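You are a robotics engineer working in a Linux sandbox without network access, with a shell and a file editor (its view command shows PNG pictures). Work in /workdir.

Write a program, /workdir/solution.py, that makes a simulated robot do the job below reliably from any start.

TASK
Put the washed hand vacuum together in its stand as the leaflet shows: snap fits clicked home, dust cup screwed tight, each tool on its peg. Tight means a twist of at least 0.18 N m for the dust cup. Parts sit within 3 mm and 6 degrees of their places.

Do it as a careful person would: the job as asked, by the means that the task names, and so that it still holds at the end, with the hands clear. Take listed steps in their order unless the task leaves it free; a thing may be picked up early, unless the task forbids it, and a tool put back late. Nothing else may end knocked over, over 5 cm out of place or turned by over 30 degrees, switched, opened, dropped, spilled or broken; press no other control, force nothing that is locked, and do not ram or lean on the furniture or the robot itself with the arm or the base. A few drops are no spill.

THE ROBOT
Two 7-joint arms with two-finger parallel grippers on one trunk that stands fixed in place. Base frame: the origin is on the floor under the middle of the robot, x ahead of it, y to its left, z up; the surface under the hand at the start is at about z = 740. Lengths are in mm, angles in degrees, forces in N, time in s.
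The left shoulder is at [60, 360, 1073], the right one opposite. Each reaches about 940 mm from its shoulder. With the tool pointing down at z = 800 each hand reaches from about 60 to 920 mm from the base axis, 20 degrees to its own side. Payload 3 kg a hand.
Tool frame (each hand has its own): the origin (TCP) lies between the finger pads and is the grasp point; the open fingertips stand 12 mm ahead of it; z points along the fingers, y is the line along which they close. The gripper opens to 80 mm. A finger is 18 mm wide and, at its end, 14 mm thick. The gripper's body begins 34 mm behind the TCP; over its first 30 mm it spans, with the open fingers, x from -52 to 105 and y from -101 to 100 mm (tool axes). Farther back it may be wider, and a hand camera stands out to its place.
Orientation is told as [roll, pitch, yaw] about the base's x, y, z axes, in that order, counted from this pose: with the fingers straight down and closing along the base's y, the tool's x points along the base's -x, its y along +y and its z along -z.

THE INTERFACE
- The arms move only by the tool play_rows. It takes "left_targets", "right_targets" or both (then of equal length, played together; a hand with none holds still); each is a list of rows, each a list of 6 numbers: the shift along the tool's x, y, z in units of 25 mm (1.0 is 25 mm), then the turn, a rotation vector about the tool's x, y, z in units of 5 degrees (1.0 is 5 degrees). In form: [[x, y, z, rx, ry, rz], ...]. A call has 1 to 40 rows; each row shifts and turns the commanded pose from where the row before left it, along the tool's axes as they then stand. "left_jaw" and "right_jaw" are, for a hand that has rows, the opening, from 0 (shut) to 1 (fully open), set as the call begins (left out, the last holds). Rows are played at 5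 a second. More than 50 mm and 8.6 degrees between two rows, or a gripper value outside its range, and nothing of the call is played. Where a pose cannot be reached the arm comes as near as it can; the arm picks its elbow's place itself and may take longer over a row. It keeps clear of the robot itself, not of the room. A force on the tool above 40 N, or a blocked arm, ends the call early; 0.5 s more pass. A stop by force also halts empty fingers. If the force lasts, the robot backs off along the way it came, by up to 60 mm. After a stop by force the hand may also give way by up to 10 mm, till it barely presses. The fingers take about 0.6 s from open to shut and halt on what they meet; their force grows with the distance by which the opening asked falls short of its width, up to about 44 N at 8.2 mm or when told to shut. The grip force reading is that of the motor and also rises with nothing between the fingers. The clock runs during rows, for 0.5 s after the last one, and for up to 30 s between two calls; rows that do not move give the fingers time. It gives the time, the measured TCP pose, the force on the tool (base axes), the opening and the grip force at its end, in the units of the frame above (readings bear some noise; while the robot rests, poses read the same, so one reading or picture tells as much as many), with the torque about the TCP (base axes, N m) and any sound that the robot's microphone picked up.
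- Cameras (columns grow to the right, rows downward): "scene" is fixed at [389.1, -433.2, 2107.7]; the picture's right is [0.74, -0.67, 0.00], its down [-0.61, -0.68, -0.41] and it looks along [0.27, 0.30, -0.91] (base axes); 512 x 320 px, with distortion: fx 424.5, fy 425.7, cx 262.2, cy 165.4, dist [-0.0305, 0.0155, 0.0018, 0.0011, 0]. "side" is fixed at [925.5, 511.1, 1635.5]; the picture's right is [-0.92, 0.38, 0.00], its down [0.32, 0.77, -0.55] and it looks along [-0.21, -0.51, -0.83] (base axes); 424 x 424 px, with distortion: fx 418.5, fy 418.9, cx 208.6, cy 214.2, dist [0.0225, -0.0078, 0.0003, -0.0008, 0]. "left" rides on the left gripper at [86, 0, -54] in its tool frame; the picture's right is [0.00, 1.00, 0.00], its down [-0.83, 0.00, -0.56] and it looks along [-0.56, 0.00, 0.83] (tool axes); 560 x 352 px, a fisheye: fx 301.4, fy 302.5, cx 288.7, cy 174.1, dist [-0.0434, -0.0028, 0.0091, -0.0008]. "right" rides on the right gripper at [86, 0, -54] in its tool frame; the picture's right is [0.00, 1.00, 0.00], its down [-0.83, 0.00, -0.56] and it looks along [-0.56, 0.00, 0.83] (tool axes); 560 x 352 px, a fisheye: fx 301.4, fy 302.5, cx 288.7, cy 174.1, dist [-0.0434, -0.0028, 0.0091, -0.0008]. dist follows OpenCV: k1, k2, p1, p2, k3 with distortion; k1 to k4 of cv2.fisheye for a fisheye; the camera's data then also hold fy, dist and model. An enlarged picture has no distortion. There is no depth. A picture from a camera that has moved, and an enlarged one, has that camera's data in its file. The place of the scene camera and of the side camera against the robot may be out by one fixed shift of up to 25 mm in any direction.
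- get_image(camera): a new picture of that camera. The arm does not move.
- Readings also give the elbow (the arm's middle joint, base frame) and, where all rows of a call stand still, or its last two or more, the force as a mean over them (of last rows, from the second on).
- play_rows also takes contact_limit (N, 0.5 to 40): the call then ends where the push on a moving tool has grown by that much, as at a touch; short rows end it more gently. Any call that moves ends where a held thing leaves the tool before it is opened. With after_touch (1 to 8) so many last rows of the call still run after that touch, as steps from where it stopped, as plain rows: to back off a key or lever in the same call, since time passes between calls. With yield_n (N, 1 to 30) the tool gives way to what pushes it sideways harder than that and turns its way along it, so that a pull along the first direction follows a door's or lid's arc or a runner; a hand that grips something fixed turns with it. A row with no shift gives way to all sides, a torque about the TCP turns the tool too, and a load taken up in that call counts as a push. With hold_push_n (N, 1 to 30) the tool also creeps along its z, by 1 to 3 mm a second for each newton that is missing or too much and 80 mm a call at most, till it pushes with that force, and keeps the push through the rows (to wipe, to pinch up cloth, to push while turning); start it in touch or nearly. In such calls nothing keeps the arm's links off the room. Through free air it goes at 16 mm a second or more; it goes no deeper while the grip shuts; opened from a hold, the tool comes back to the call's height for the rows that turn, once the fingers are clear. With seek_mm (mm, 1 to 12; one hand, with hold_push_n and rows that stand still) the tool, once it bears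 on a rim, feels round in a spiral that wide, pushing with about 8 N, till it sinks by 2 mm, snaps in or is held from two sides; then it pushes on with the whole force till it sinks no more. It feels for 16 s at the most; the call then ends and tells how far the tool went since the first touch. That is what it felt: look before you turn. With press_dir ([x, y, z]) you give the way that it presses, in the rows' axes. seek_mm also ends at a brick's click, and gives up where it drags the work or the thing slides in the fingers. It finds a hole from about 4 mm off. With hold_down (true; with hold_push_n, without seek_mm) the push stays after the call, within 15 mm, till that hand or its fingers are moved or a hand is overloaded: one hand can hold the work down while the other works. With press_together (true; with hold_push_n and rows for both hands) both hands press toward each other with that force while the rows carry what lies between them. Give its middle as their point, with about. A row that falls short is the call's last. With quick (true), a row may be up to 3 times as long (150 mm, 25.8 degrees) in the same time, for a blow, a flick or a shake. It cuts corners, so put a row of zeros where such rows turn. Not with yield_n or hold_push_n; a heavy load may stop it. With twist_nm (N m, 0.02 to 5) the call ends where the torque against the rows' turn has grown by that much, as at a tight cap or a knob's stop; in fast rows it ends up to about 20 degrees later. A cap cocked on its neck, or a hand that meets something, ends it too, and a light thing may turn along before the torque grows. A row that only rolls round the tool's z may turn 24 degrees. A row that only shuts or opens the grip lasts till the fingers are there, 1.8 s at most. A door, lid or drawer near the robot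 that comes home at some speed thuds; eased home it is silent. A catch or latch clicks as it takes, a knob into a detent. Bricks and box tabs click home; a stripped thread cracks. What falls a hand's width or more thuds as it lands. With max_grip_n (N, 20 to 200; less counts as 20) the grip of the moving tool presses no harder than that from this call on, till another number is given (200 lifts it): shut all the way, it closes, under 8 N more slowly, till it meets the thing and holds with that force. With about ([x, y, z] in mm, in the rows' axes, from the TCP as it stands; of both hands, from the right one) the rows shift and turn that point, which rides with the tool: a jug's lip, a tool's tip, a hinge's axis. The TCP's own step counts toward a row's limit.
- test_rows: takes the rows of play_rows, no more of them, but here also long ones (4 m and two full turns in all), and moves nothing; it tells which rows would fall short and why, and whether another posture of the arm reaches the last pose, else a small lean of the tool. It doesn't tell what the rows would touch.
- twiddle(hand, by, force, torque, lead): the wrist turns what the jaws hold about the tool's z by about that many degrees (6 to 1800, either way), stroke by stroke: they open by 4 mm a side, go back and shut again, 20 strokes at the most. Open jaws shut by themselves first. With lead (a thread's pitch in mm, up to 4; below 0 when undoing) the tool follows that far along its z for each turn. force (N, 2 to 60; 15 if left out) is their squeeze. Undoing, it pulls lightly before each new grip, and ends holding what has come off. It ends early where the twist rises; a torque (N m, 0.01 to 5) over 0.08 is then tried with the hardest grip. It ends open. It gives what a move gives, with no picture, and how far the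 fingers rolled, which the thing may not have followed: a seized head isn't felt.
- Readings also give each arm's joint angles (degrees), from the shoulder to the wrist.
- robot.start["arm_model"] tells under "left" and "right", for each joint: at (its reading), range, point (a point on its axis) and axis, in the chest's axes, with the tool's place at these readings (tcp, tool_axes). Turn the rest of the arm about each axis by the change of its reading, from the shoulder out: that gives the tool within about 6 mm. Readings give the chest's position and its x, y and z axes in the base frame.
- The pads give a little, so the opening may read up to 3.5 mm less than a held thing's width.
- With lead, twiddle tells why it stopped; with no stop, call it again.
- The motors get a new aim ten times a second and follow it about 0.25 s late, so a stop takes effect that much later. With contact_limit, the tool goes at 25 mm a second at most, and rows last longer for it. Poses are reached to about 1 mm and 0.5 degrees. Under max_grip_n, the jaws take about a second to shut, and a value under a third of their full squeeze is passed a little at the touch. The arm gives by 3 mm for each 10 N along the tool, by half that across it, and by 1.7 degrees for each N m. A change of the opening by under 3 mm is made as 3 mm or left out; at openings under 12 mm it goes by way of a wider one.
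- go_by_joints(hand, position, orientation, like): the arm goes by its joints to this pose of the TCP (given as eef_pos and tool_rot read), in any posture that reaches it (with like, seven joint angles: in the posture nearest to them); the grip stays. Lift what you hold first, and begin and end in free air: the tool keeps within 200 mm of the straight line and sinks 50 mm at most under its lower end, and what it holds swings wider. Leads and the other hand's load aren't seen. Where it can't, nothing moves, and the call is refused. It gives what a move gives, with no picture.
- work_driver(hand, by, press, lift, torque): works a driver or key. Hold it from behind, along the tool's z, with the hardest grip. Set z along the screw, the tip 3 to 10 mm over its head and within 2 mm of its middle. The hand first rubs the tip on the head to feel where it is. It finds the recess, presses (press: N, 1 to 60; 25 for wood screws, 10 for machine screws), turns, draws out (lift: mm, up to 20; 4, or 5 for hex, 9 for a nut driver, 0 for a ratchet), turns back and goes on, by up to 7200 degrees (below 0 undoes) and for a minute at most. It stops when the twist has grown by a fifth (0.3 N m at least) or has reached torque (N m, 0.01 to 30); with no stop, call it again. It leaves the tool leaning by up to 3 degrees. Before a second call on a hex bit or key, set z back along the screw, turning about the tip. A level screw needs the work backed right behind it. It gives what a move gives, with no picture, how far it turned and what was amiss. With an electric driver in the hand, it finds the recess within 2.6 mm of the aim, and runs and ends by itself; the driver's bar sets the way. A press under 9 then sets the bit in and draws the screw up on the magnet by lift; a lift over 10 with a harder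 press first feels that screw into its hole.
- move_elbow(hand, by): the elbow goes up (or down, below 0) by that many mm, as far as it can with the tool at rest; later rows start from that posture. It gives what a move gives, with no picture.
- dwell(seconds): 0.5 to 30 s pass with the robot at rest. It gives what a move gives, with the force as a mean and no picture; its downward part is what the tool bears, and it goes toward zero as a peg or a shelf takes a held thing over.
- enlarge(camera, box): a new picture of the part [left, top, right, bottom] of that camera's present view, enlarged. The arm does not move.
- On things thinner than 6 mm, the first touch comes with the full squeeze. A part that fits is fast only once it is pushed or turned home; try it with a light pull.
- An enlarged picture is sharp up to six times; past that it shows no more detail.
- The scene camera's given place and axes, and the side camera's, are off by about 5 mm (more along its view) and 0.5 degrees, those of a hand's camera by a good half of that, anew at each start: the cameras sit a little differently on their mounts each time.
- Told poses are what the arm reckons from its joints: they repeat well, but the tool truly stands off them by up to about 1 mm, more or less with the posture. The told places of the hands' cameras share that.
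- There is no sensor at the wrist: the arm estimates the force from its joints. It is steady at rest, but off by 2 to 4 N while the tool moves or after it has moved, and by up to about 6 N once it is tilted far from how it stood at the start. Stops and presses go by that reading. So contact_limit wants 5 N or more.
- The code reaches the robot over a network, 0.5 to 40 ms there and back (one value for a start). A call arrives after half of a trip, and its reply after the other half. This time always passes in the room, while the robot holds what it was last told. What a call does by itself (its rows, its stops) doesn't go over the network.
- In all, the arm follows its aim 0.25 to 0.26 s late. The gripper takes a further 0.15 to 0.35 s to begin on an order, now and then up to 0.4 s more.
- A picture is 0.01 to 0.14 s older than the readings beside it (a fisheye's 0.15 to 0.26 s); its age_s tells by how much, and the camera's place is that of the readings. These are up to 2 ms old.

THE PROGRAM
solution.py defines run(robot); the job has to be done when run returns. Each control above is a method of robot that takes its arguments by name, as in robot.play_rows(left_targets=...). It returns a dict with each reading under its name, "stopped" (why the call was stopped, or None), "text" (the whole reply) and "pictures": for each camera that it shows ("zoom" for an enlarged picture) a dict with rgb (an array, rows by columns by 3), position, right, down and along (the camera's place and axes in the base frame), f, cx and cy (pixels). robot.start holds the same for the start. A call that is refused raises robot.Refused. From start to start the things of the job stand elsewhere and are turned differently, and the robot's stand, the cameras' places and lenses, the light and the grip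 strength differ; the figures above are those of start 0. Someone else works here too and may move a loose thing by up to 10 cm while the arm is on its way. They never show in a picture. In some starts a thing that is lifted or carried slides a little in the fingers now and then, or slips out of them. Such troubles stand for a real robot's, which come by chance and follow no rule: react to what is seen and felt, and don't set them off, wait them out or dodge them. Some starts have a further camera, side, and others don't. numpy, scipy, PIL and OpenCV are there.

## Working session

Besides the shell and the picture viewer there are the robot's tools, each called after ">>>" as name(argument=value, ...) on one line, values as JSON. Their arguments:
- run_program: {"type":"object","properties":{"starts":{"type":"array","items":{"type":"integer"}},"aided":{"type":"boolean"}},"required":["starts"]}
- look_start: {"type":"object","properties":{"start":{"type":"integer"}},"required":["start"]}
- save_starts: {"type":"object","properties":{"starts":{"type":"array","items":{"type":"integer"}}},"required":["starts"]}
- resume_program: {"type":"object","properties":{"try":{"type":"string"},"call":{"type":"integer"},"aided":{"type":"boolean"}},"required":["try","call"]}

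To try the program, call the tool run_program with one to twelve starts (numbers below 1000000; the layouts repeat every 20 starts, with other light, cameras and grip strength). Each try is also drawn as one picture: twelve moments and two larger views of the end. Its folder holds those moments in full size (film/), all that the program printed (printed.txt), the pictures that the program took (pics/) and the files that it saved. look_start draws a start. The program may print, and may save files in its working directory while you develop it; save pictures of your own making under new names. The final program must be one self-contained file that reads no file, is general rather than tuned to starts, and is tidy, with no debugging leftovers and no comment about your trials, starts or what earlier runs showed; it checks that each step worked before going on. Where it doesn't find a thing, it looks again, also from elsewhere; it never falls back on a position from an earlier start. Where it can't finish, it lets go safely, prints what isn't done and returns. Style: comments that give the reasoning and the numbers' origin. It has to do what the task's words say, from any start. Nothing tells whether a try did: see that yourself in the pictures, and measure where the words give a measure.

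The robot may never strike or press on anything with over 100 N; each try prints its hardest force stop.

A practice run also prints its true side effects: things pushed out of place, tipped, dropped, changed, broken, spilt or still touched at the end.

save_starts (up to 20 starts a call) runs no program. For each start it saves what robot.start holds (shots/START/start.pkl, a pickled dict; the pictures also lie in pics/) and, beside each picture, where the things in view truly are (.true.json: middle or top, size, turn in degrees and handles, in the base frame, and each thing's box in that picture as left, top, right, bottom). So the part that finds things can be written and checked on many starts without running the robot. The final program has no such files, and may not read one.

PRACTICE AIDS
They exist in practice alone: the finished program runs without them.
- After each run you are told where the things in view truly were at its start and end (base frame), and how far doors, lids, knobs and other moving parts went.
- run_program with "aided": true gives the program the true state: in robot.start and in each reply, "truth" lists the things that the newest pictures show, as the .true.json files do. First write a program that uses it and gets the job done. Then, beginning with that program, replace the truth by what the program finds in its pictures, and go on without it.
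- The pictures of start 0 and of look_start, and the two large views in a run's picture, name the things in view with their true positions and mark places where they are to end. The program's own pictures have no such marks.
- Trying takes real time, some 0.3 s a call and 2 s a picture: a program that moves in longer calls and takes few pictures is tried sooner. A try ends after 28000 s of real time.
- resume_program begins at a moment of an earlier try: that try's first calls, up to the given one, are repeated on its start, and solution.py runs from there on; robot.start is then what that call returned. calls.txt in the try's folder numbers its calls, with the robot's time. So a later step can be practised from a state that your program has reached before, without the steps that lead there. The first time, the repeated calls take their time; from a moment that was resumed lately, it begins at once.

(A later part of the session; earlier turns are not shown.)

```bash
cd /workdir && cat src/80_job*
```

```text
# ======================================================================================
# The job
# ======================================================================================

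# Tool poses (x, y outward, yaw) for looking over the table from above the leaflet and the finished
# vacuum. Each spot shows from several sides. The second round is for things that the first one misses.
SURVEYS = (((700, 450, -90), (720, 180, -90), (640, 100, 0), (720, 30, 90), (700, 250, 90), (580, 350, 0)),
           ((560, 540, 0), (760, 560, -45), (780, 300, -20), (770, 90, 30), (520, 20, 45), (500, 240, 0), (520, 420, 90)))
SURVEY_Z = 1020
PARKING = (420, 420, 1060)

TRIES = 7               # fresh starts that each part gets
GRIP = 30               # N: pads at this force carry about 40 N of push, more than any snap fit wants
PRESS = 32              # N: snap fits want up to 25, and the robot stops itself at 40
STIFFNESS = np.array([6.7, 6.7, 1.7])       # N per mm that the aim lies beyond a blocked tool
TIGHT = 0.45            # N m: the 0.18 asked for, with room for the reading's 0.1 of noise
# Where to aim next when a part lands on a rim: mm toward the camera, which is the less sure direction, and across.
# The steps are as wide as the narrowest chamfer.
SEARCH = 1.2 * np.array([(0, 0), (1, 0), (-1, 0), (0, 1), (0, -1), (2, 0), (-2, 0),
                         (1.5, 1.5), (-1.5, 1.5), (1.5, -1.5), (-1.5, -1.5)])


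class Job:
    def __init__(self, robot):
        self.link = Link(robot)
        self.arms = [Arm(self.link, side) for side in ("left", "right")]
        self.bench = Bench()
        self.planner = Planner(self.bench, self.arms)
        self.carrying = None        # the move that is under way
        self.tamped = set()         # the parts that have been pressed with the fingertips since they were put on
        self.tight = False

    # ---- getting about ----

    def travel(self, arm, goal, posture=None):
        if posture is None:
            (posture,), (cost,) = postures_for(arm.chain, goal[None], np.vstack([SEEDS, arm.joints]))
            if cost == np.inf:
                raise Trouble(f"out of the {arm.side} arm's reach")
        way = self.planner.path(arm, goal, posture)
        # The robot finds its own way within a hop, so the hops are kept short.
        stops = [joints for a, b in zip(way, way[1:])
                 for joints in np.linspace(a, b, math.ceil(np.abs((b - a) / (30, 30, 30, 30, 45, 45, 70)).max()) + 1)[1:]]
        for joints in stops[:-1]:
            arm.hop(arm.chain.forward(joints[None])[0][0], joints)
        arm.hop(goal, posture)
        arm.play([Arm.STILL] * 3)       # a picture is a quarter of a second old

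    def park(self, arm):
        goal = shift(np.array(PARKING) * (1, arm.outward, 1)) @ DOWN
        if apart(arm.T, goal)[0] > 20:
            self.travel(arm, goal)

    def give_way_to(self, arm):
        self.park(next(other for other in self.arms if other is not arm))

    def withdraw(self, arm):
        """Lifts the hand, wherever it is, till it is clear of everything."""
        balls = placed(arm.balls(), np.array([raised(arm.T, rise) for rise in Planner.RISES]))
        free = (self.bench.clearance(balls) > 12) & ((balls[..., 2] - balls[..., 3]).min(1) > OVERHEAD)
        if not free[0]:
            arm.step(0, 0, Planner.RISES[free.argmax() if free.any() else -1], contact_limit=2 * TOUCH)

    # ---- looking ----

    def survey(self):
        """Maps the table. Parts that are still where the map has them aren't searched for again."""
        bench, views = self.bench, []
        for poses in SURVEYS:
            for arm in self.arms:
                self.give_way_to(arm)
                arm.jaws(80)        # open fingers hide the least
                for x, y, yaw in poses:
                    self.travel(arm, shift(x, y * arm.outward, SURVEY_Z) @ turn(Z, yaw * arm.outward) @ DOWN)
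                    views.append(arm.look())
            if not bench.find_supports(views):
                continue
            bench.calibrate(views, (6, 4, 2.5, 1.5))
            bench.forget_moved(views)
            self.search(bench.missing(), views)
            if bench.begun and poses is SURVEYS[0]:
                if bench.due() in bench.missing():      # it may have got onto its seat, where no search of the table finds it
                    bench.things[bench.due()] = Thing(bench.due(), bench.seat(bench.due()))
                    self.secure(bench.due())
                self.search(self.check_seated(bench.suspects), views)
                bench.suspects.clear()
            if not bench.missing():
                return
        if "stand" not in bench.things:
            raise Trouble("the stand isn't to be seen")

    def search(self, names, views):
        """Finds these parts in the views. Doubtful finds get a close look, and the next best is tried if they fail it."""
        bench = self.bench
        for _ in range(3):
            doubtful = bench.find_parts(names, views)
            bench.calibrate(views, (2.5, 1.5, 1))
            bench.settle()
            for thing in sorted((bench.things[name] for name in doubtful), key=lambda thing: thing.centre[1]):
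                try:
                    # Chance edges can pass for a lying part from one side, but hardly from two.
                    for _ in range(1 if thing.axis[2] > 0.99 else 2):
                        self.look_closely(thing)
                except Trouble:
                    bench.refute(thing)
            names = [name for name in doubtful if name not in bench.things]
            if not names:
                return

    def go_and_see(self, thing, end_on=False):
        """Brings a hand to where its camera sees the thing well, and gives that arm."""
        arm, goal, posture = self.planner.viewpoint(thing, end_on)
        self.bench.used_eyes.append((thing.name, apply(goal, CAMERA)))
        self.give_way_to(arm)
        self.travel(arm, goal, posture)
        return arm

    def look_closely(self, thing):
        self.confirm(thing, self.go_and_see(thing).look(thing.skin))

    def check_ends(self, name):
        """A round body fits its picture end for end, too. A close look onto one end tells which way it points."""
        thing = self.bench.things[name]
        ways = [copy.copy(thing), thing.end_for_end()]
        view = self.go_and_see(thing, end_on=True).look(np.concatenate([way.skin for way in ways]))
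        shares = [refit(way, [view], resting_slack(way, 1), self.bench.others(thing)) for way in ways]
        thing.T = ways[np.argmax(shares)].T
        self.confirm(thing, view)
        if name == "filter" and wrong_end(thing, view, self.bench.others(thing)):
            thing.T = thing.end_for_end().T

    def check_seated(self, names):
        """Looks whether these parts are still in their places. Gives those that are gone from there."""
        bench = self.bench
        names = [name for name in bench.seated if name in names]
        for name in names:
            bench.seated.remove(name)
            self.secure(name)
            if name not in bench.seated:
                print(f"The {name} isn't in its place any more.")
        return [name for name in names if name not in bench.things]

    def confirm(self, thing, view):
        """Makes sure that a close view shows a resting thing about where the map has it, and puts the map right."""
        bench, seen = self.bench, copy.copy(thing)
        share = refit(seen, [view], resting_slack(thing, 1), bench.others(thing))
        if thing.name not in bench.seated:      # nothing else can have taken the place of a seated part
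            share *= plausible(seen, view, bench.others(thing))
        if share < SEEN[thing.name]:
            bench.refute(thing)
            raise Trouble(f"the {thing.name} isn't where it was")
        thing.T = seen.T

    def sight_load(self, arm, view):
        """Finds how the part lies in the fingers: it can shift along the pads and swivel between them."""
        axes, pads, guesses = arm.T[:3, :3], apply(arm.T, PAD * Z), []
        for slide, swivel in itertools.product((0, 10), (0, -20, 20)):
            load = arm.load
            load.T = shift(0, 0, -slide) @ about(turn(axes[:, 1], swivel), pads) @ load.T
            guesses.append((refit(load, [view], (1, 0.3, 1, 0.5, 2.5, 0.5), self.bench.others(load), axes), load.T))
            if guesses[0][0] > SEEN[arm.held]:       # it is about where it was
                break
        share, T = max(guesses, key=lambda guess: guess[0])
        if share < SEEN[load.name]:
            if arm.opening < arm.least_opening or arm.reading("grip_force") < 0.25:      # nothing is between the pads
                arm.held = None
            raise Trouble(f"the {load.name} isn't in the fingers as it should be")
        arm.grip = inverse(arm.T) @ T

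    def sight_seat(self, name, view, load=()):
        """Finds what the part goes onto, if the view shows it."""
        bench = self.bench
        receiver = bench.things[PARTS[name].onto]
        before, others = receiver.T, [*bench.others(receiver), *load]
        if len(visible_edges(receiver, view, others)) < 40:
            return
        share = refit(receiver, [view], (1, 1, 0.3, 0.01, 0.01, 0.01 if receiver.shape.round else 0.2), others)
        moved = apply(receiver.T @ inverse(before), bench.seat(name)[:3, 3]) - bench.seat(name)[:3, 3]
        if share < SEEN[receiver.name] or np.linalg.norm(moved) > 8:
            receiver.T = before
            bench.refute(receiver)
            raise Trouble(f"the {receiver.name} isn't where it was")
        for other in ["stand", *bench.seated]:
            if bench.things[other] is not receiver:
                bench.things[other].T = shift(moved) @ bench.things[other].T

    def mouth(self, name):
        """Points round the top of what the part goes onto."""
        seat = self.bench.seat(name)
        return apply(seat, np.array(list(itertools.product((-26, 26), (-26, 26), (PARTS[name].travel, PARTS[name].travel - 20)))))

    # ---- taking and leaving ----

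    def come_down(self, arm, thing, grasp, station, opening, rises=None):
        """Brings the open hand down over a part, aiming by two pictures on the way."""
        thing.T = station.part
        arm.jaws(opening)
        self.travel(arm, raised(thing.T @ grasp.T, station.rise), station.posture)
        views = []
        for rise in rises or (station.rise, 32):
            arm.reach(raised(thing.T @ grasp.T, rise), contact_limit=TOUCH)
            views.append(arm.look(thing.skin))
            self.confirm(thing, views[-1])
        refit(thing, views, resting_slack(thing, 1), self.bench.others(thing))

    def pinch_lightly(self, arm, width, least, most):
        """Grips a soft part with a force between these two, so that it stays about round.

        The jaws miss the opening asked by up to 1 mm and push with 5.4 N for each mm, and they make no
        small changes. So they open and shut again until the force is right.
        """
        ask = width - 0.4
        for tries in range(25):
            arm.jaws(ask, max_grip_n=200)
            force, dent = arm.reading("grip_force"), width - arm.opening
            if force <= least:
                ask -= 0.2 + 0.3 * max(-dent, 0)
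            elif force >= most or dent > 1.5 + tries / 5:
                ask += np.clip((force - (least + most) / 2) / 8, 0.2, 0.5)
            else:
                return
            arm.jaws(width + 5)
        raise Trouble("the jaws find no light grip")

    def take(self, move):
        name, arm, grasp, thing = move.name, move.arm, move.grasp, self.bench.things[move.name]
        self.give_way_to(arm)
        self.come_down(arm, thing, grasp, move.source, grasp.width + 10)
        self.planner.failed.append(grasp)       # till the part is let go as planned
        arm.reach(thing.T @ grasp.T, pace=5, contact_limit=TOUCH)
        least, most = grasp.width - 4.5, grasp.width + 4.5
        if grasp.width == RING_WALL:
            least, most = 1, RING_WALL + 0.6        # wider than that is a tray's 5 mm rim
            arm.step(0, 0, -2.7)                    # down to what the ring lies on
            arm.jaws(0, max_grip_n=20)
        elif name == "ring":
            self.pinch_lightly(arm, grasp.width, 0.35, 1.5)
        elif name == "foam":
            self.pinch_lightly(arm, grasp.width - 1.5, 0.6, 2.8)
        else:
            arm.jaws(0, max_grip_n=GRIP)
        if not least < arm.opening < most:
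            raise Trouble(f"the fingers closed to {arm.opening:.0f} mm on the {name}")
        arm.held, arm.grip, arm.least_opening = name, inverse(grasp.T), max(arm.opening - 4, 1)
        self.carrying = move._replace(source=move.source._replace(part=thing.T))
        self.bench.picked_up(name)
        self.tamped.discard(name)
        if name == "cup":
            self.tight, self.bench.screwed = False, 0.0
        arm.reach(raised(thing.T @ grasp.T, 14), pace=2)
        arm.reach(raised(thing.T @ grasp.T, move.source.rise))
        self.sight_load(arm, arm.look(arm.load.skin))

    def let_go(self, arm, rise):
        load = Thing(arm.held, arm.load.T)
        arm.jaws(self.carrying.grasp.width + 7)
        self.bench.things[load.name], arm.held, self.carrying = load, None, None
        arm.reach(raised(arm.aim, rise), contact_limit=2 * TOUCH)

    def put_down(self, arm, station):
        """Leaves the held part on a free place."""
        def tool(rise):
            return raised(station.part, rise) @ inverse(arm.grip)

        name = arm.held
        self.travel(arm, tool(station.rise), station.posture)
        try:
            self.sight_load(arm, arm.look(arm.load.skin))
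        except Trouble as trouble:      # if it is still there, it is set down by feel and not dropped
            print(trouble)
        if not arm.line(tool(25), contact_limit=TOUCH):
            arm.line(tool(-0.5), pace=2, contact_limit=TOUCH)
        self.let_go(arm, station.rise)
        self.bench.things[name].T = station.part

    def latched(self, name):
        """Whether all snap fits up to this part have been heard to click, and none to pop open since."""
        due = sum(PARTS[other].snaps for other in {name, *self.bench.seated})
        return self.link.sounds.count("snap") - self.link.sounds.count("pop") >= due

    def press(self, arm, name, idle, force, depth):
        """Pushes straight down, up to that force, by `depth` at most or till the awaited click; then eases off."""
        start, aim, awaited = arm.T[:3, 3], arm.aim, not self.latched(name)
        for _ in range(16):
            load, moved = arm.force - idle, arm.T[:3, 3] - start
            if load[2] > force - 1 or -moved[2] > depth or awaited and self.latched(name):
                break
            # Under load the arm also gives sideways; that would tip the work, so it is steered back.
            if arm.step(*0.7 * (load / STIFFNESS - moved)[:2], -min(2.5, (force - load[2]) / STIFFNESS[2])):
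                break
        arm.line(raised(aim, arm.T[2, 3] - aim[2, 3]))

    def insert(self, arm, station):
        """Lowers the held part into its place and presses it home."""
        name = arm.held
        part = PARTS[name]

        def tool(rise, aside=(0, 0)):
            seat = self.bench.seat(name)
            return shift(*aside, rise) @ pose(station.part[:3, :3], seat[:3, 3]) @ inverse(arm.grip)

        def look():
            view = arm.look(np.concatenate([arm.load.skin, self.mouth(name)]))
            self.sight_load(arm, view)
            self.sight_seat(name, view, [arm.load])

        def lower(rise, aside):
            """Goes down to that height over the seat, or till the part bears on something. Gives the height reached."""
            for _ in range(3):
                stopped = arm.line(tool(rise, aside), pace=1.5, contact_limit=TOUCH)
                if not stopped or "left the tool" not in stopped:
                    break
            if name in SOFT and rise > 0:       # these slide in the fingers before the arm feels a rim
                self.sight_load(arm, arm.look(arm.load.skin))
            return arm.load.T[2, 3] - self.bench.seat(name)[2, 3]

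        end = RING_DROP if name == "ring" else 0
        self.travel(arm, tool(end + station.rise), station.posture)
        # A hand that leans far has the seat under its camera's chin; it stands back for the first look.
        back = -50 * arm.T[:2, 2] * (arm.T[2, 0] > 0.5)
        arm.reach(tool(end + station.rise, back))
        look()
        arm.reach(tool(end + station.rise))
        toward = unit((apply(arm.T, CAMERA) - arm.load.centre) * (1, 1, 0))
        for aside in SEARCH @ np.array([toward, np.cross(Z, toward)])[:, :2]:
            arm.reach(tool(part.travel + 6), contact_limit=TOUCH)
            look()
            arm.reach(tool(part.travel + 3, aside), contact_limit=TOUCH)
            idle = arm.force
            gap = lower(max(part.snug - 6, end), aside)
            if gap < part.snug - 3:
                break
            arm.step(0, 0, part.travel + 5 - gap, pace=3)
        else:
            raise Trouble(f"the {name} doesn't go in")
        # From here the part is guided. If it binds, the hand gives way to it; drawn out, it would take the others along.
        for _ in range(3):
            if gap > end + 2:
                self.ease(arm, idle)
                gap = lower(end - 0.5, (arm.aim[:2, 3] - tool(0)[:2, 3]))
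        if part.snaps and not self.latched(name):
            self.press(arm, name, idle, PRESS, gap + 6)
        self.let_go(arm, station.rise)

    def tamp(self, name):
        """Presses a part home with the fingertips. Those for the ring and the foam straddle what these are on."""
        thing, opening = self.bench.things[name], dict(ring=42, foam=27).get(name, 0)
        grasp = Grasp(0, shift(0, 0, thing.shape.height) @ DOWN @ shift(0, 0, -12), opening)
        upright = raised(self.bench.seat(name), max(thing.centre[2] - thing.shape.middle[2] - self.bench.seat(name)[2, 3], 0))
        choices = self.planner.stations(name, Planner.alike(name, upright), grasp, opening, 28, skip=(name, PARTS[name].onto))
        if not choices:
            raise Trouble(f"no hand can press on the {name}")
        arm, station = min(choices.items(), key=lambda item: item[1].cost)
        self.give_way_to(arm)
        arm.jaws(opening, max_grip_n=200)
        self.travel(arm, raised(station.part @ grasp.T, station.rise), station.posture)
        arm.reach(raised(station.part @ grasp.T, 8), contact_limit=TOUCH)
        idle, home = arm.force, self.bench.seat(name)[2, 3] + thing.shape.height + 12
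        arm.step(0, 0, home - 1 - arm.T[2, 3], pace=1.5, contact_limit=TOUCH)
        hard = PARTS[name].snaps or name not in SOFT and not self.latched(name)
        self.press(arm, name, idle, PRESS + 3 if hard else TOUCH, arm.T[2, 3] - home + 3)
        arm.reach(raised(arm.aim, station.rise))
        arm.jaws(40)
        self.tamped.add(name)
        return arm

    def sight_on_seat(self, arm, name):
        """Looks for a part at its seat and where it may have stuck on the way. Gives the pose seen, or None."""
        bench, part = self.bench, PARTS[name]
        seat, others = bench.seat(name), bench.others(bench.things[name])
        view = arm.look(np.concatenate([Thing(name, seat).skin, Thing(name, raised(seat, part.snug)).skin, self.mouth(name)]))
        guesses, poses = [], [raised(seat, rise) for rise in np.linspace(0, part.snug, part.snug // 10 + 1)]
        if name == "ring" and name in bench.lost:       # it may have fallen so that it hangs askew over the neck's edge
            poses += [seat @ turn(Z, degrees) @ shift(8, 0, 6) @ turn(Y, 35) for degrees in range(0, 360, 30)]
        for T in poses:
            guess = Thing(name, T)
            share = refit(guess, [view], (0.3, 0.3, 1.5, 1.5, 1.5, 0.01 if guess.shape.round else 2), others)
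            guesses.append((share * plausible(guess, view, others) - 0.05 * (T is not poses[0]), guess.T))
        share, T = max(guesses, key=lambda guess: guess[0])
        return T if share > SEEN[name] else None

    def sits_home(self, name, T):
        """The task allows 3 mm and 6 degrees.

        A part that is right down is held centred and upright by what it is on, closer than a picture
        could tell. So it is the height that counts, and for a flat nozzle the heading.
        """
        off = inverse(self.bench.seat(name)) @ T
        return (math.hypot(*off[:2, 3]) < 4 and angle(off[:3, 2], Z) < 8 and abs(off[2, 3]) < 2.5
                and (SHAPES[name].round or abs(heading(off[:3, 0])) < 5))

    def secure(self, name, arm=None):
        """Checks a part that should be on its seat, and presses it home if need be.

        The first look is from where the given hand stands. Nothing is concluded against the part
        without a second look from elsewhere. The map gets the pose that the pictures show, or none.
        """
        bench, thing, home = self.bench, self.bench.things[name], False
        for tamps in range(3):
            shown = None
            for second in (False, True):
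                T = self.sight_on_seat(arm if arm and not second else self.go_and_see(thing), name)
                shown = shown if T is None else T
                if T is not None and self.sits_home(name, T):
                    break
            if shown is None:
                break
            thing.T = shown
            # A tamp is harder than any snap fit wants, so after one the picture is proof enough.
            home = self.sits_home(name, shown) and (self.latched(name) or not PARTS[name].snaps or name in self.tamped)
            if home or tamps == 2:
                break
            arm = self.tamp(name)
        # A part that has clicked home or is screwed tight is never taken up again: the whole vacuum would come along.
        if not home and (self.latched(name) if PARTS[name].snaps else name == "cup" and self.tight):
            print(f"The {name} is fast, though the pictures don't show it in its place.")
            thing.T, home = bench.seat(name), True
        if home:
            thing.T = pose(bench.seat(name)[:3, :3], (*thing.centre[:2], bench.seat(name)[2, 3]))
            bench.seated.append(name)
        elif shown is None:
            del bench.things[name]

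    def shove(self, name):
        """Slides a part that no fingers can get round into the open, and finds it anew."""
        arm, station, way = self.planner.shove(name)
        self.give_way_to(arm)
        arm.jaws(0)
        self.travel(arm, raised(station.part @ DOWN, station.rise), station.posture)
        arm.reach(station.part @ DOWN, pace=5, contact_limit=TOUCH)
        self.bench.lost[name] = self.bench.things.pop(name).centre + way
        arm.step(way, pace=4, contact_limit=TOUCH)
        arm.step(-4 * unit(way))
        self.withdraw(arm)
        self.survey()

    def install(self, name):
        """Brings a part home. That may take several moves: a neighbour set aside, a second grip."""
        bench = self.bench
        for _ in range(7):
            if name not in bench.things:
                raise Trouble(f"the {name} isn't to be seen")
            if name not in SOFT and (name == "filter" or name in bench.lost or bench.things[name].axis[2] < 0.9):
                self.check_ends(name)
            if name == "ring" and name in bench.lost:
                self.look_closely(bench.things[name])
            move = self.planner.first_move(name)
            if move:
                self.take(move)
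                (self.insert if move.to_seat else self.put_down)(move.arm, move.target)
                self.planner.failed.pop()
                if move.to_seat:
                    self.secure(name, move.arm)
                elif move.name == "ring":       # it has dropped onto its boss, perhaps askew
                    boss = bench.things["boss"]
                    bench.things[name].T, bench.lost[name] = raised(boss.T, BOSS_SEAT), boss.centre
            else:
                self.shove(name)
            if name in bench.seated:
                return
        raise Trouble(f"the {name} won't go home")

    # ---- the dust cup's thread ----

    def ease(self, arm, idle):
        """Moves a gripping hand sideways till it hardly pushes on the work."""
        load = (arm.force - idle) * (1, 1, 0)
        if np.linalg.norm(load) > 2.5:
            arm.step(load / STIFFNESS)

    def screw_cup(self):
        """One hand holds the motor, which would turn along in the stand; the other turns the cup."""
        bench = self.bench
        (holder, hold, holding), (turner, twist, turning) = self.planner.screwing()
        motor, cup = bench.things["motor"], bench.things["cup"]
        self.park(turner)
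        self.come_down(holder, motor, hold, holding, hold.width + 12, (24, 0))      # from higher up, the cup hides it
        holder.reach(motor.T @ hold.T, pace=5, contact_limit=TOUCH)
        holder_idle = holder.force
        holder.jaws(0, max_grip_n=20)       # slips at about 0.65 N m, so the thread can't be stripped
        if abs(holder.opening - hold.width) > 3.5:
            raise Trouble("the hand missed the motor")
        self.ease(holder, holder_idle)
        self.come_down(turner, cup, twist, turning, twist.width + 8)
        start = cup.T @ twist.T

        def torques():
            return np.array([turner.reading("torque")[2], -holder.reading("torque")[2]])

        def roll(degrees, **limits):
            before = turner.aim
            stopped = turner.line(before @ turn(Z, degrees) @ shift(0, 0, CUP_THREAD * degrees / 360), turn_pace=3, **limits)
            bench.screwed += apart(before, turner.aim)[1]
            return stopped

        while not self.tight:
            if bench.screwed > 720:
                raise Trouble("the cup's thread doesn't take")
            turner.reach(start, pace=5, turn_pace=8, contact_limit=TOUCH if turner.T[2, 3] > start[2, 3] + 5 else None)
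            idle, slack = turner.force, torques()
            turner.jaws(0, max_grip_n=GRIP)
            if abs(turner.opening - twist.width) > 3.5:
                raise Trouble("the hand missed the cup")
            self.ease(turner, idle)
            turner.step(0, 0, -3)        # 5 N, so that the thread catches
            for _ in range(2):
                stopped = roll(STROKE / 2, twist_nm=0.3)
                self.ease(turner, idle)
                # The twist grows by 0.13 N m a degree once the cup is down on the ring.
                for _ in range(8 if stopped or np.mean(torques() - slack) > 0.2 else 0):
                    if np.mean(torques() - slack) > TIGHT:
                        self.tight = True
                        break
                    roll(1.5)
                if self.tight:
                    break
            turner.jaws(twist.width + 8)
            turner.aim = turner.T
        cup.T = bench.seat("cup")
        turner.reach(raised(turner.aim, turning.rise), contact_limit=2 * TOUCH)
        self.park(turner)
        holder.jaws(hold.width + 12)
        holder.reach(raised(holder.aim, holding.rise), contact_limit=2 * TOUCH)
        if not self.latched("cup"):       # a sideways push has unlatched the motor
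            self.tamp("cup")

    # ---- the whole ----

    def recover(self):
        """Frees both hands after trouble, the upper one first."""
        move = self.carrying
        if move:
            self.bench.lost[move.name] = move.arm.T[:3, 3]
        for arm in sorted(self.arms, key=lambda arm: -arm.T[2, 3]):
            try:
                # A held part goes back where it came from, unless it is so far on that it would pull the others off.
                if arm.held and apart(arm.load.T, self.bench.seat(arm.held))[0] > PARTS[arm.held].snug - 3:
                    self.withdraw(arm)
                    self.put_down(arm, move.source)
                    del self.bench.lost[move.name]
            except Exception as trouble:
                print(trouble)
            try:
                arm.held = None
                arm.jaws(min(arm.opening + 10, 80))
                self.withdraw(arm)
                self.park(arm)
            except Trouble as trouble:
                print(trouble)
        self.carrying = None

    def undone(self):
        return [f"the {name} isn't in its place" for name in PARTS if name not in self.bench.seated] \
            + ["the cup isn't screwed tight"] * (not self.tight)

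    def work(self):
        self.survey()
        for name in PARTS:
            if name not in self.bench.seated:
                self.install(name)
            if name == "cup" and not self.tight:
                self.screw_cup()
        self.check_seated(["cone", *PEG_X])
        for arm in self.arms:
            self.park(arm)
        if self.undone():
            raise Trouble("something has come off again")


def run(robot):
    job, setbacks = Job(robot), Counter()
    while max(setbacks.values(), default=0) < TRIES:
        try:
            job.work()
            print("The vacuum is put together.")
            return
        except Exception as trouble:        # whatever it was, the hands must not be left in the work
            print(trouble)
            setbacks[job.bench.due()] += 1
            job.recover()
    print("Not done:", "; ".join(job.undone()))
```

```bash
cd /workdir && cat src/00_head.py src/26_parts.py src/50_arm.py src/60_bench.py
```

```text
"""Puts the hand vacuum together in its stand, in the order of the leaflet.

The leaflet's steps: battery into the stand's socket; motor unit onto it (click); sealing ring; pleated
filter, hole down (click); foam sleeve; mesh strainer; dust cup (screwed tight); nose cone (click); the
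four tools onto their pegs.

How it is done:
- The hand cameras look over the table, and known shapes are fitted to the edges in their pictures. The
  fixed cameras aren't used: they may be out by 25 mm, and the fits want about 1 mm.
- A planner picks hand, grasp and posture for each part, and sets it down for a second grip if it lies
  so that no hand can bring it home in one go.
- Before a part is lowered, one picture shows both it and what it goes onto, so that the errors of the
  camera and of the arm drop out. All moves near things end at a light touch.
- Each step is checked: by a picture, by the click of a snap fit, by the twist on the cup. After any
  trouble the hands are freed, the table is mapped afresh, and the job goes on from what is then seen.
"""
# onto: what the part is lined up with. seat: height of its foot over the stand's underside when it is
# home. travel: how far above that it first reaches over what is there. snug: how far above that it
# meets the rim that it has to get past. snaps: it has to be pressed. pinches: heights on the part at
# which the pads may take it, best first; a second number is the heading along which the fingers must
# close on a flat nozzle, a third how much shallower they take one that lies flat. The low pinches
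# are for a part that has fallen.
Part = namedtuple("Part", "onto seat travel snug snaps pinches")
PARTS = dict(       # in the leaflet's order; the tools from the outermost peg in, so none is reached over
    battery=Part("stand", 20, 26, 26, False, (46, 36, 26, 16)),
    motor=Part("battery", 78, 10, 10, True, (48, 38, 28, 18)),
    ring=Part("motor", 133, 27, 15, False, (-0.5,)),
    filter=Part("motor", 148, 12, 12, True, (24, 17, 31, 10)),
    foam=Part("filter", 148, 40, 40, False, (30, 22)),
    strainer=Part("foam", 148, 40, 36, False, (34, 24, 12)),
    cup=Part("strainer", 142, 51, 45, False, (50, 40, 28, 18)),
    cone=Part("cup", 201, 10, 10, True, (8.5, 35.5)),
    mattress=Part("stand", 20, 21, 21, False, ((56, 90), (56, 0), (55, 0, 6), (12, 0), (12, 90))),
    brush=Part("stand", 20, 21, 21, False, (40, 15)),
    crevice=Part("stand", 20, 21, 21, False, ((70, 0), (58, 0), (76, 0), (50, 90, 4), (14, 0), (14, 90))),
    tube=Part("stand", 20, 21, 21, False, (72, 91.5, 56, 36, 16)))
SOFT = ("ring", "foam")     # they are pinched lightly, and they fit either way up
CUP_THREAD = 4.0        # mm: the thread's pitch, and about how far the cup sinks from its first turn to tight

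TABLE_Z = 740.0
FLOORS = dict(tray=6, stand=20)                 # how high things stand on these
BOSS_SEAT = 12                                  # the ring waits on a boss, this far over its tray's floor
WORK_AREA = ((450, 990), (-620, 620))           # x and y of the table before the robot
IN_REACH = ((450, 990), (-764, 764))            # a part that falls may roll farther
APRON = 150                                     # this far before the stand's middle, the table's edge is still 50 mm off
OVERHEAD = 865.0                                # above this, no loose part can be met (the tube is 100 mm tall)


# ======================================================================================
# Driving the arms
# ======================================================================================

TOUCH = 8       # N: a guarded move ends here, clear of the force reading's 4 N of drift


class Link:
    """The line to the robot. It keeps the latest readings and all that the microphone has heard."""

    def __init__(self, robot):
        self.robot, self.readings, self.sounds = robot, robot.start, []

    def call(self, control, **arguments):
        try:
            reply = getattr(self.robot, control)(**{key: value for key, value in arguments.items() if value is not None})
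        except self.robot.Refused as refusal:
            raise Trouble(f"{control} was refused: {refusal}") from None
        if "left_eef_pos" in reply:
            self.readings = reply
        for line in reply["text"].splitlines():
            if line.startswith("heard:"):
                self.sounds += line[6:].replace(",", " ").split()
        return reply


class Arm:
    STILL = [0.0] * 6

    def __init__(self, link, side):
        start = link.robot.start
        self.link, self.side, self.outward = link, side, 1 if side == "left" else -1
        self.chain = Chain(start["arm_model"][side], pose(np.transpose(start["chest axes"]), start["chest position"]),
                           self.outward)
        self.aim = self.T       # the pose last commanded
        self.mount = Mount()
        self.first_view = View(start["pictures"][side], self.mount, self.T, self.opening)
        self.held, self.grip = None, None       # the part's name, and its pose in the tool
        self.least_opening = 0                  # jaws that shut farther have lost it

    def reading(self, name):
        return np.array(self.link.readings[f"{self.side}_{name}"], float)

    @property
    def T(self):
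        return pose(Rotation.from_euler("xyz", self.reading("tool_rot"), degrees=True).as_matrix(),
                    self.reading("eef_pos")) @ DOWN

    @property
    def joints(self):
        return self.reading("joint angles")

    @property
    def force(self):
        return self.reading("wrist_force")

    @property
    def opening(self):
        return float(self.reading("gripper_width"))

    @property
    def load(self):
        # The foam goes oval between the pads. Taken for round, it would seem farther off than it is.
        squeeze = np.clip(round(2 * SHAPES["foam"].radius - 0.4 - self.opening), 0, 6) if self.held == "foam" else 0
        return Thing(self.held, self.T @ self.grip, squeeze)

    def balls(self):
        """The hand and what it holds, in the tool frame."""
        balls = hand_balls(round(self.opening))
        if self.held:
            balls = np.concatenate([balls, np.c_[apply(self.grip, SHAPES[self.held].skin[:200]), np.full(200, 3)]])
        return balls

    def play(self, rows, opening=None, **options):
        """Plays rows; gives the reason if they were stopped."""
        if opening is not None:
            options[self.side + "_jaw"] = float(np.clip(opening / 80, 0, 1))
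        for k in range(0, len(rows), 40):
            stopped = self.link.call("play_rows", **{self.side + "_targets": rows[k:k + 40]}, **options)["stopped"]
            if stopped:
                return stopped
        return None

    def jaws(self, opening, **options):
        self.play([self.STILL] * 4, opening, **options)

    def line(self, goal, pace=20.0, turn_pace=6.0, **limits):
        """Moves the aim straight to the goal, `pace` mm a row, and lets the arm settle.

        The joints move in steps that leave the tool some 0.3 mm to either side of its aim. Correcting
        by the readings would only add a second such error, so the rows count from the aim.
        """
        start = self.aim
        mm, degrees = apart(start, goal)
        count = max(1, math.ceil(mm / pace), math.ceil(degrees / turn_pace))
        marks = [between(start, goal, k / count) for k in range(count + 1)]
        steps = [inverse(a) @ b for a, b in zip(marks, marks[1:])]
        rows = [np.r_[T[:3, 3] / 25, np.degrees(rotvec(T[:3, :3])) / 5].tolist() for T in steps]
        stopped = self.play(rows + [self.STILL] * 3, **limits)
        self.aim = goal
        if stopped:     # the aim then lies on the line, as far along as the tool got
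            way, got = (np.r_[T[:3, 3] - start[:3, 3], 50 * rotvec(start[:3, :3].T @ T[:3, :3])] for T in (goal, self.T))
            self.aim = between(start, goal, way @ got / (way @ way)) if way @ way > 1 else self.T
        return stopped

    def step(self, *by, **options):
        return self.line(shift(*by) @ self.aim, **options)

    def must_go_on(self, stopped):
        """Whether a move is to be taken up again after this stop. Soft parts seem to leave the tool when they don't."""
        if stopped and "left the tool" not in stopped:
            raise Trouble(f"the {self.side} arm was {stopped}")
        if self.held and self.opening < self.least_opening:
            name, self.held = self.held, None
            raise Trouble(f"the {name} slipped out of the fingers")
        return bool(stopped)

    def reach(self, goal, **options):
        """Goes to the goal in a straight line through free air."""
        for _ in range(4):
            if max(apart(self.aim, goal)) > 0.05 and self.must_go_on(self.line(goal, **options)):
                continue
            if max(apart(self.T, goal)) < 1.3:
                return
            self.aim = self.T       # more than the joints' steps explain: the robot's aim isn't the one reckoned here
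        if max(apart(self.T, goal)) > 4:
            raise Trouble(f"the {self.side} arm falls short of its goal")

    def hop(self, goal, posture):
        """Goes to the goal by the joints, ending in about that posture."""
        R = (goal @ DOWN)[:3, :3]
        yaw = math.atan2(R[1, 0], R[0, 0])
        rest = turn(Z, -math.degrees(yaw))[:3, :3] @ R      # taken apart this way, a level tool is no special case
        angles = np.degrees([math.atan2(-rest[1, 2], rest[1, 1]), math.atan2(-rest[2, 0], rest[0, 0]), yaw])
        for _ in range(3):
            try:
                stopped = self.link.call("go_by_joints", hand=self.side, position=goal[:3, 3].tolist(),
                                         orientation=angles.tolist(), like=posture.tolist())["stopped"]
            except Trouble:     # refused: over a short hop the straight line is nearly the same way
                return self.reach(goal, contact_limit=2 * TOUCH)
            self.aim = self.T if stopped else goal
            if not self.must_go_on(stopped):
                return

    def look(self, points=None):
        """A picture from this hand's camera: all of it, or enlarged round the given points."""
        if points is None:
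            picture = self.link.call("get_image", camera=self.side)["pictures"][self.side]
        else:
            # The camera rides with the tool, so the first picture tells where in the frame a point is.
            uv = self.first_view.pixels(apply(self.first_view.tool @ inverse(self.T), points))
            size = np.array(self.first_view.rgb.shape[1::-1])
            low, high = np.clip(uv.min(0), 0, size), np.clip(uv.max(0), 0, size)
            half = np.clip((high - low).max() / 2 + 15, 45, size[1] // 2 - 1)
            middle = np.clip((low + high) / 2, half, size - half)
            box = [int(v) for v in (*(middle - half), *(middle + half))]
            picture = self.link.call("enlarge", camera=self.side, box=box)["pictures"]["zoom"]
        return View(picture, self.mount, self.T, self.opening)


# ======================================================================================
# The map of the table
# ======================================================================================

class Bench:
    # A rating is the share of edges found times the match of colours. A thing's true pose rates 0.2 to
    # 0.6. Empty places rate under 0.15, a wrong pose of the right thing up to 0.25, and a white part
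    # on the leaflet's lines up to 0.35.
    FOUND, LIKELY, SURE = 0.14, 0.3, 0.42

    def __init__(self):
        self.things = {}        # by name: the stand, the trays, the ring's boss, and each part that isn't in a hand
        self.seated = []        # the parts that are in their places
        self.suspects = set()   # those of them that a picture has since failed to show there
        self.begun = False      # whether anything has been picked up yet
        self.ratings = {}       # by name: how a part rated when it was found
        self.screwed = 0.0      # degrees that the cup has been turned since it was put on
        self.refuted = []       # things that a close look didn't find where the map had them
        self.used_eyes = []     # where a camera has been to check on something: (the thing's name, the place)
        self.lost = {}          # by name: where a part was when it left the fingers unasked

    def others(self, thing):
        """What may hide a thing."""
        return [t for t in self.things.values() if t.name not in (thing.name, "tray")
                and np.linalg.norm(t.centre - thing.centre) < t.shape.bound + thing.shape.bound + 120]

    def loose(self):
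        return [name for name in PARTS if name in self.things and name not in self.seated]

    def missing(self):
        return [name for name in PARTS if name not in self.things]

    def supports(self):
        return [t for t in self.things.values() if t.name in FLOORS]

    def seat(self, name):
        """Where the part belongs: on its peg, or on the axis of what it goes onto."""
        T = self.things["stand"].T @ shift(PEG_X.get(name, SOCKET_X), 0, PARTS[name].seat)
        if PARTS[name].onto != "stand":
            T[:2, 3] = self.things[PARTS[name].onto].centre[:2]
        return raised(T, -CUP_THREAD * min(self.screwed / 360, 1)) if name == "cup" else T

    def due(self):
        """The part whose turn it is."""
        return next((name for name in PARTS if name not in self.seated), None)

    def clearance(self, balls, skip=()):
        """For each set of balls (n, m, 4), the least room between it and anything on the map."""
        points, radius = balls[..., :3].reshape(-1, 3), balls[..., 3].ravel()
        gap = points[:, 2] - TABLE_Z
        low, high = points.min(0) - radius.max() - 20, points.max(0) + radius.max() + 20
        for name, thing in self.things.items():
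            centre, bound = thing.centre, thing.shape.bound
            if name not in skip and np.all((centre + bound > low) & (centre - bound < high)):
                near = np.flatnonzero(points[:, 2] - radius < thing.skin[:, 2].max() + 20)
                near = near[np.linalg.norm(points[near] - centre, axis=1) - radius[near] < bound + 20]
                gap[near] = np.minimum(gap[near], thing.distance(points[near]))
        return (gap - radius).reshape(balls.shape[:2]).min(1)

    def rate(self, thing, views, reaches=(4, 2.5, 1.5), slack=None):
        """Fits a thing to plain views, and tells how well its edges and its colours are borne out."""
        others = self.others(thing)
        edges, = fit([thing], views, [slack or resting_slack(thing, 3)], others, reaches)
        return edges * colour_match(thing, views, others) * min(1, 0.4 + 0.2 * len(views))

    def credit(self, thing):
        """A find counts for half each time that a close look has missed it there, and if it is far from where the part fell."""
        doubts = sum(t.name == thing.name and np.linalg.norm(t.centre - thing.centre) < 12 and angle(t.axis, thing.axis) < 30
                     for t in self.refuted)
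        return 0.5 ** (doubts + (not self.likely_at(thing.name, thing.centre)))

    def refute(self, thing):
        """Notes that a close look didn't show a thing where the map has it."""
        if thing.name in self.loose():
            self.refuted.append(self.things.pop(thing.name))
        elif thing.name in self.seated:
            self.suspects.add(thing.name)

    def picked_up(self, name):
        """Takes a part off the map, with all that was learnt about where it isn't: it may end up anywhere now."""
        del self.things[name]
        self.refuted = [thing for thing in self.refuted if thing.name != name]
        self.lost.pop(name, None)
        self.begun = True

    def likely_at(self, name, spots):
        """Which of the spots are near where the part fell or, if it never did, in the work area."""
        if name in self.lost:
            return np.linalg.norm((spots - self.lost[name])[..., :2], axis=-1) < 250
        return in_work_area(spots)

    def find_supports(self, views):
        """Puts the stand, the two trays and the leaflet on the map; tells whether the stand was found."""
        plans, found = [Plan(view, 12) for view in views], {}

        def search(name, keys, poses, **options):
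            rated = [(self.rate(t, best_views(t, views, 6), (12, 7, 4, 2.5), (8, 8, 0.01, 0.01, 0.01, 4)), t)
                     for t in candidates(name, poses, plans, 2 + 2 * len(keys), **options)]
            for rating, thing in sorted(rated, key=lambda item: -item[0]):
                if keys and rating > self.FOUND and all(np.linalg.norm(thing.centre - t.centre) > 150 for t in found.values()):
                    found[keys.pop(0)] = thing

        search("stand", ["stand"], all_headings(SHAPES["stand"], [np.eye(4)], 12))
        if "stand" not in found:
            return False
        search("tray", ["first tray", "second tray"], all_headings(SHAPES["tray"], [np.eye(4)], 12))
        # The leaflet faces the robot from behind the stand.
        middle = found["stand"].centre
        search("leaflet", ["leaflet"], [turn(Z, degrees) @ LEAFLET_LEAN for degrees in range(-120, -59, 5)],
               possible=lambda spots: (np.abs(spots[..., 0] - middle[0] - 175) < 70) & (np.abs(spots[..., 1] - middle[1]) < 160))
        # Close looks have placed the stand better than these views can, unless it has moved since.
        if self.seated and max(apart(found["stand"].T, self.things["stand"].T)) < 4:
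            del found["stand"]
        self.things.update(found)
        for name in PARTS:      # what is in the stand goes with it
            if name in self.seated and "stand" in found:
                self.things[name].T = self.seat(name)
        return True

    def before_leaflet(self, spots):
        """The leaflet shows pictures of the parts, so nothing under or behind it counts."""
        if "leaflet" not in self.things:
            return np.ones(spots.shape[:-1], bool)
        across, up, _ = np.moveaxis(apply(inverse(self.things["leaflet"].T), spots), -1, 0)
        return (np.abs(across) > 215) | (up < -4)

    def forget_moved(self, views):
        """Takes off the map the loose parts that the views don't show well where it has them, or that are on the vacuum."""
        for name in self.loose():
            thing, wanted = self.things[name], min(self.LIKELY, 0.8 * self.ratings.get(name, 1))
            if thing.foot > OVERHEAD - 60 or self.rate(thing, best_views(thing, views)) < wanted:
                del self.things[name]

    def find_parts(self, names, views):
        """Searches the views for these parts and maps those that it finds. Gives the finds that want a close look."""
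        plans, rated, doubtful = [Plan(view, 4) for view in views if names], [], []
        for name in names:
            standing, *fallen = SHAPES[name].rests()[:2 if name in SOFT else None]
            count = 5 + sum(t.name == name for t in self.refuted)
            # Each search is slower and less likely to be wanted than the one before, so it is made only if need be.
            searches = [(True, [standing]), (True, fallen)]
            if name in self.lost:
                searches += [(True, SHAPES[name].slants()), (False, [standing]), (False, fallen)]
            for near, some in searches:
                if not any(rating * self.credit(thing) > self.LIKELY and thing.name == name for rating, thing in rated):
                    finds = candidates(name, all_headings(SHAPES[name], some, 4), plans, count, self.supports(),
                                       lambda spots: self.before_leaflet(spots) & (self.likely_at(name, spots) == near))
                    rated += [(self.rate(t, best_views(t, views)), t) for t in finds]
        # The best ratings go first, and no two things can be in the same place.
        for rating, thing in sorted(rated, key=lambda item: -item[0] * self.credit(item[1])):
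            taken = [t for t in self.things.values() if t.name in PARTS]
            if rating > self.FOUND and thing.name not in self.things and not any(
                    t.distance(thing.skin).min() < -3 or np.linalg.norm(t.centre - thing.centre) < 15 for t in taken):
                self.things[thing.name], self.ratings[thing.name] = thing, rating
                if rating * self.credit(thing) < self.SURE:
                    doubtful.append(thing.name)
        ring = "ring" in names and "ring" not in self.lost and self.things.get("ring")
        if ring and ring.foot > surface_under(ring.centre, self.supports()) + BOSS_SEAT / 2:
            self.things["boss"] = Thing("boss", raised(ring.T, -BOSS_SEAT))
        return doubtful

    def calibrate(self, views, reaches):
        """Finds how the hand cameras truly sit, from things whose sizes and heights are known.

        That takes the full trays: with fewer things in view, the result would only get worse.
        """
        if self.begun:
            return
        things = [t for t in self.things.values() if t.name != "boss" and t.axis[2] > 0.999]
        slack = [(3, 3, 0.01, 0.01, 0.01, 0.01 if t.shape.round else 2) for t in things]
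        fit(things, views, slack, reaches=reaches, mounts=list(dict.fromkeys(view.mount for view in views)))

    def settle(self):
        """Pictures tell the height of a lying part to a few mm only; what it rests on tells it better."""
        for thing in (self.things[name] for name in self.loose()):
            if abs(thing.axis[2]) < 0.99:
                points = apply(thing.T, thing.shape.edge_at)
                gap = min((points[:, 2] - surface_under(points, self.supports())).min(),
                          *(np.min(t.distance(points)) for t in self.supports()))
                if abs(gap) < 3:
                    thing.T = raised(thing.T, -gap)
                thing.T = raised(thing.T, max(surface_under(points, self.supports()).min() - thing.foot, 0))

    def free_spots(self, name, radius):
        """Places where a part can be left for a while: the trays and the table before the stand; for the ring, its boss."""
        if name == "ring":      # it is let go just above: a finger that rested on the boss would drag the tray as it opens
            return [thing.T[:3, 3] + (thing.shape.height + 2) * Z for thing in self.things.values() if thing.name == "boss"]
        stand = self.things["stand"].T
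        before = -stand[:3, 1] * np.sign(stand[0, 1])
        spots = [stand[:3, 3] + np.clip(95 + radius, 125, APRON) * before + along * stand[:3, 0] for along in (0, -70, 70, 130)]
        spots += [apply(t.T, np.array([x, y, 0.0])) for t in self.supports() if t.name == "tray"
                  for x in (-60, 0, 60) for y in (-85, -30, 30, 85)]
        spots = np.array([(*spot[:2], surface_under(spot, self.supports())) for spot in spots])
        room = np.array([min(t.distance(spot + (0, 0, 14)) for t in self.things.values() if t.name not in (name, "tray"))
                         for spot in spots])
        # Room for a finger beside the part; the roomiest of the near places first.
        order = np.argsort(np.linalg.norm(spots - stand[:3, 3], axis=1) - 3 * np.minimum(room, 70))
        return [spots[k] for k in order if room[k] > radius + 22]
```

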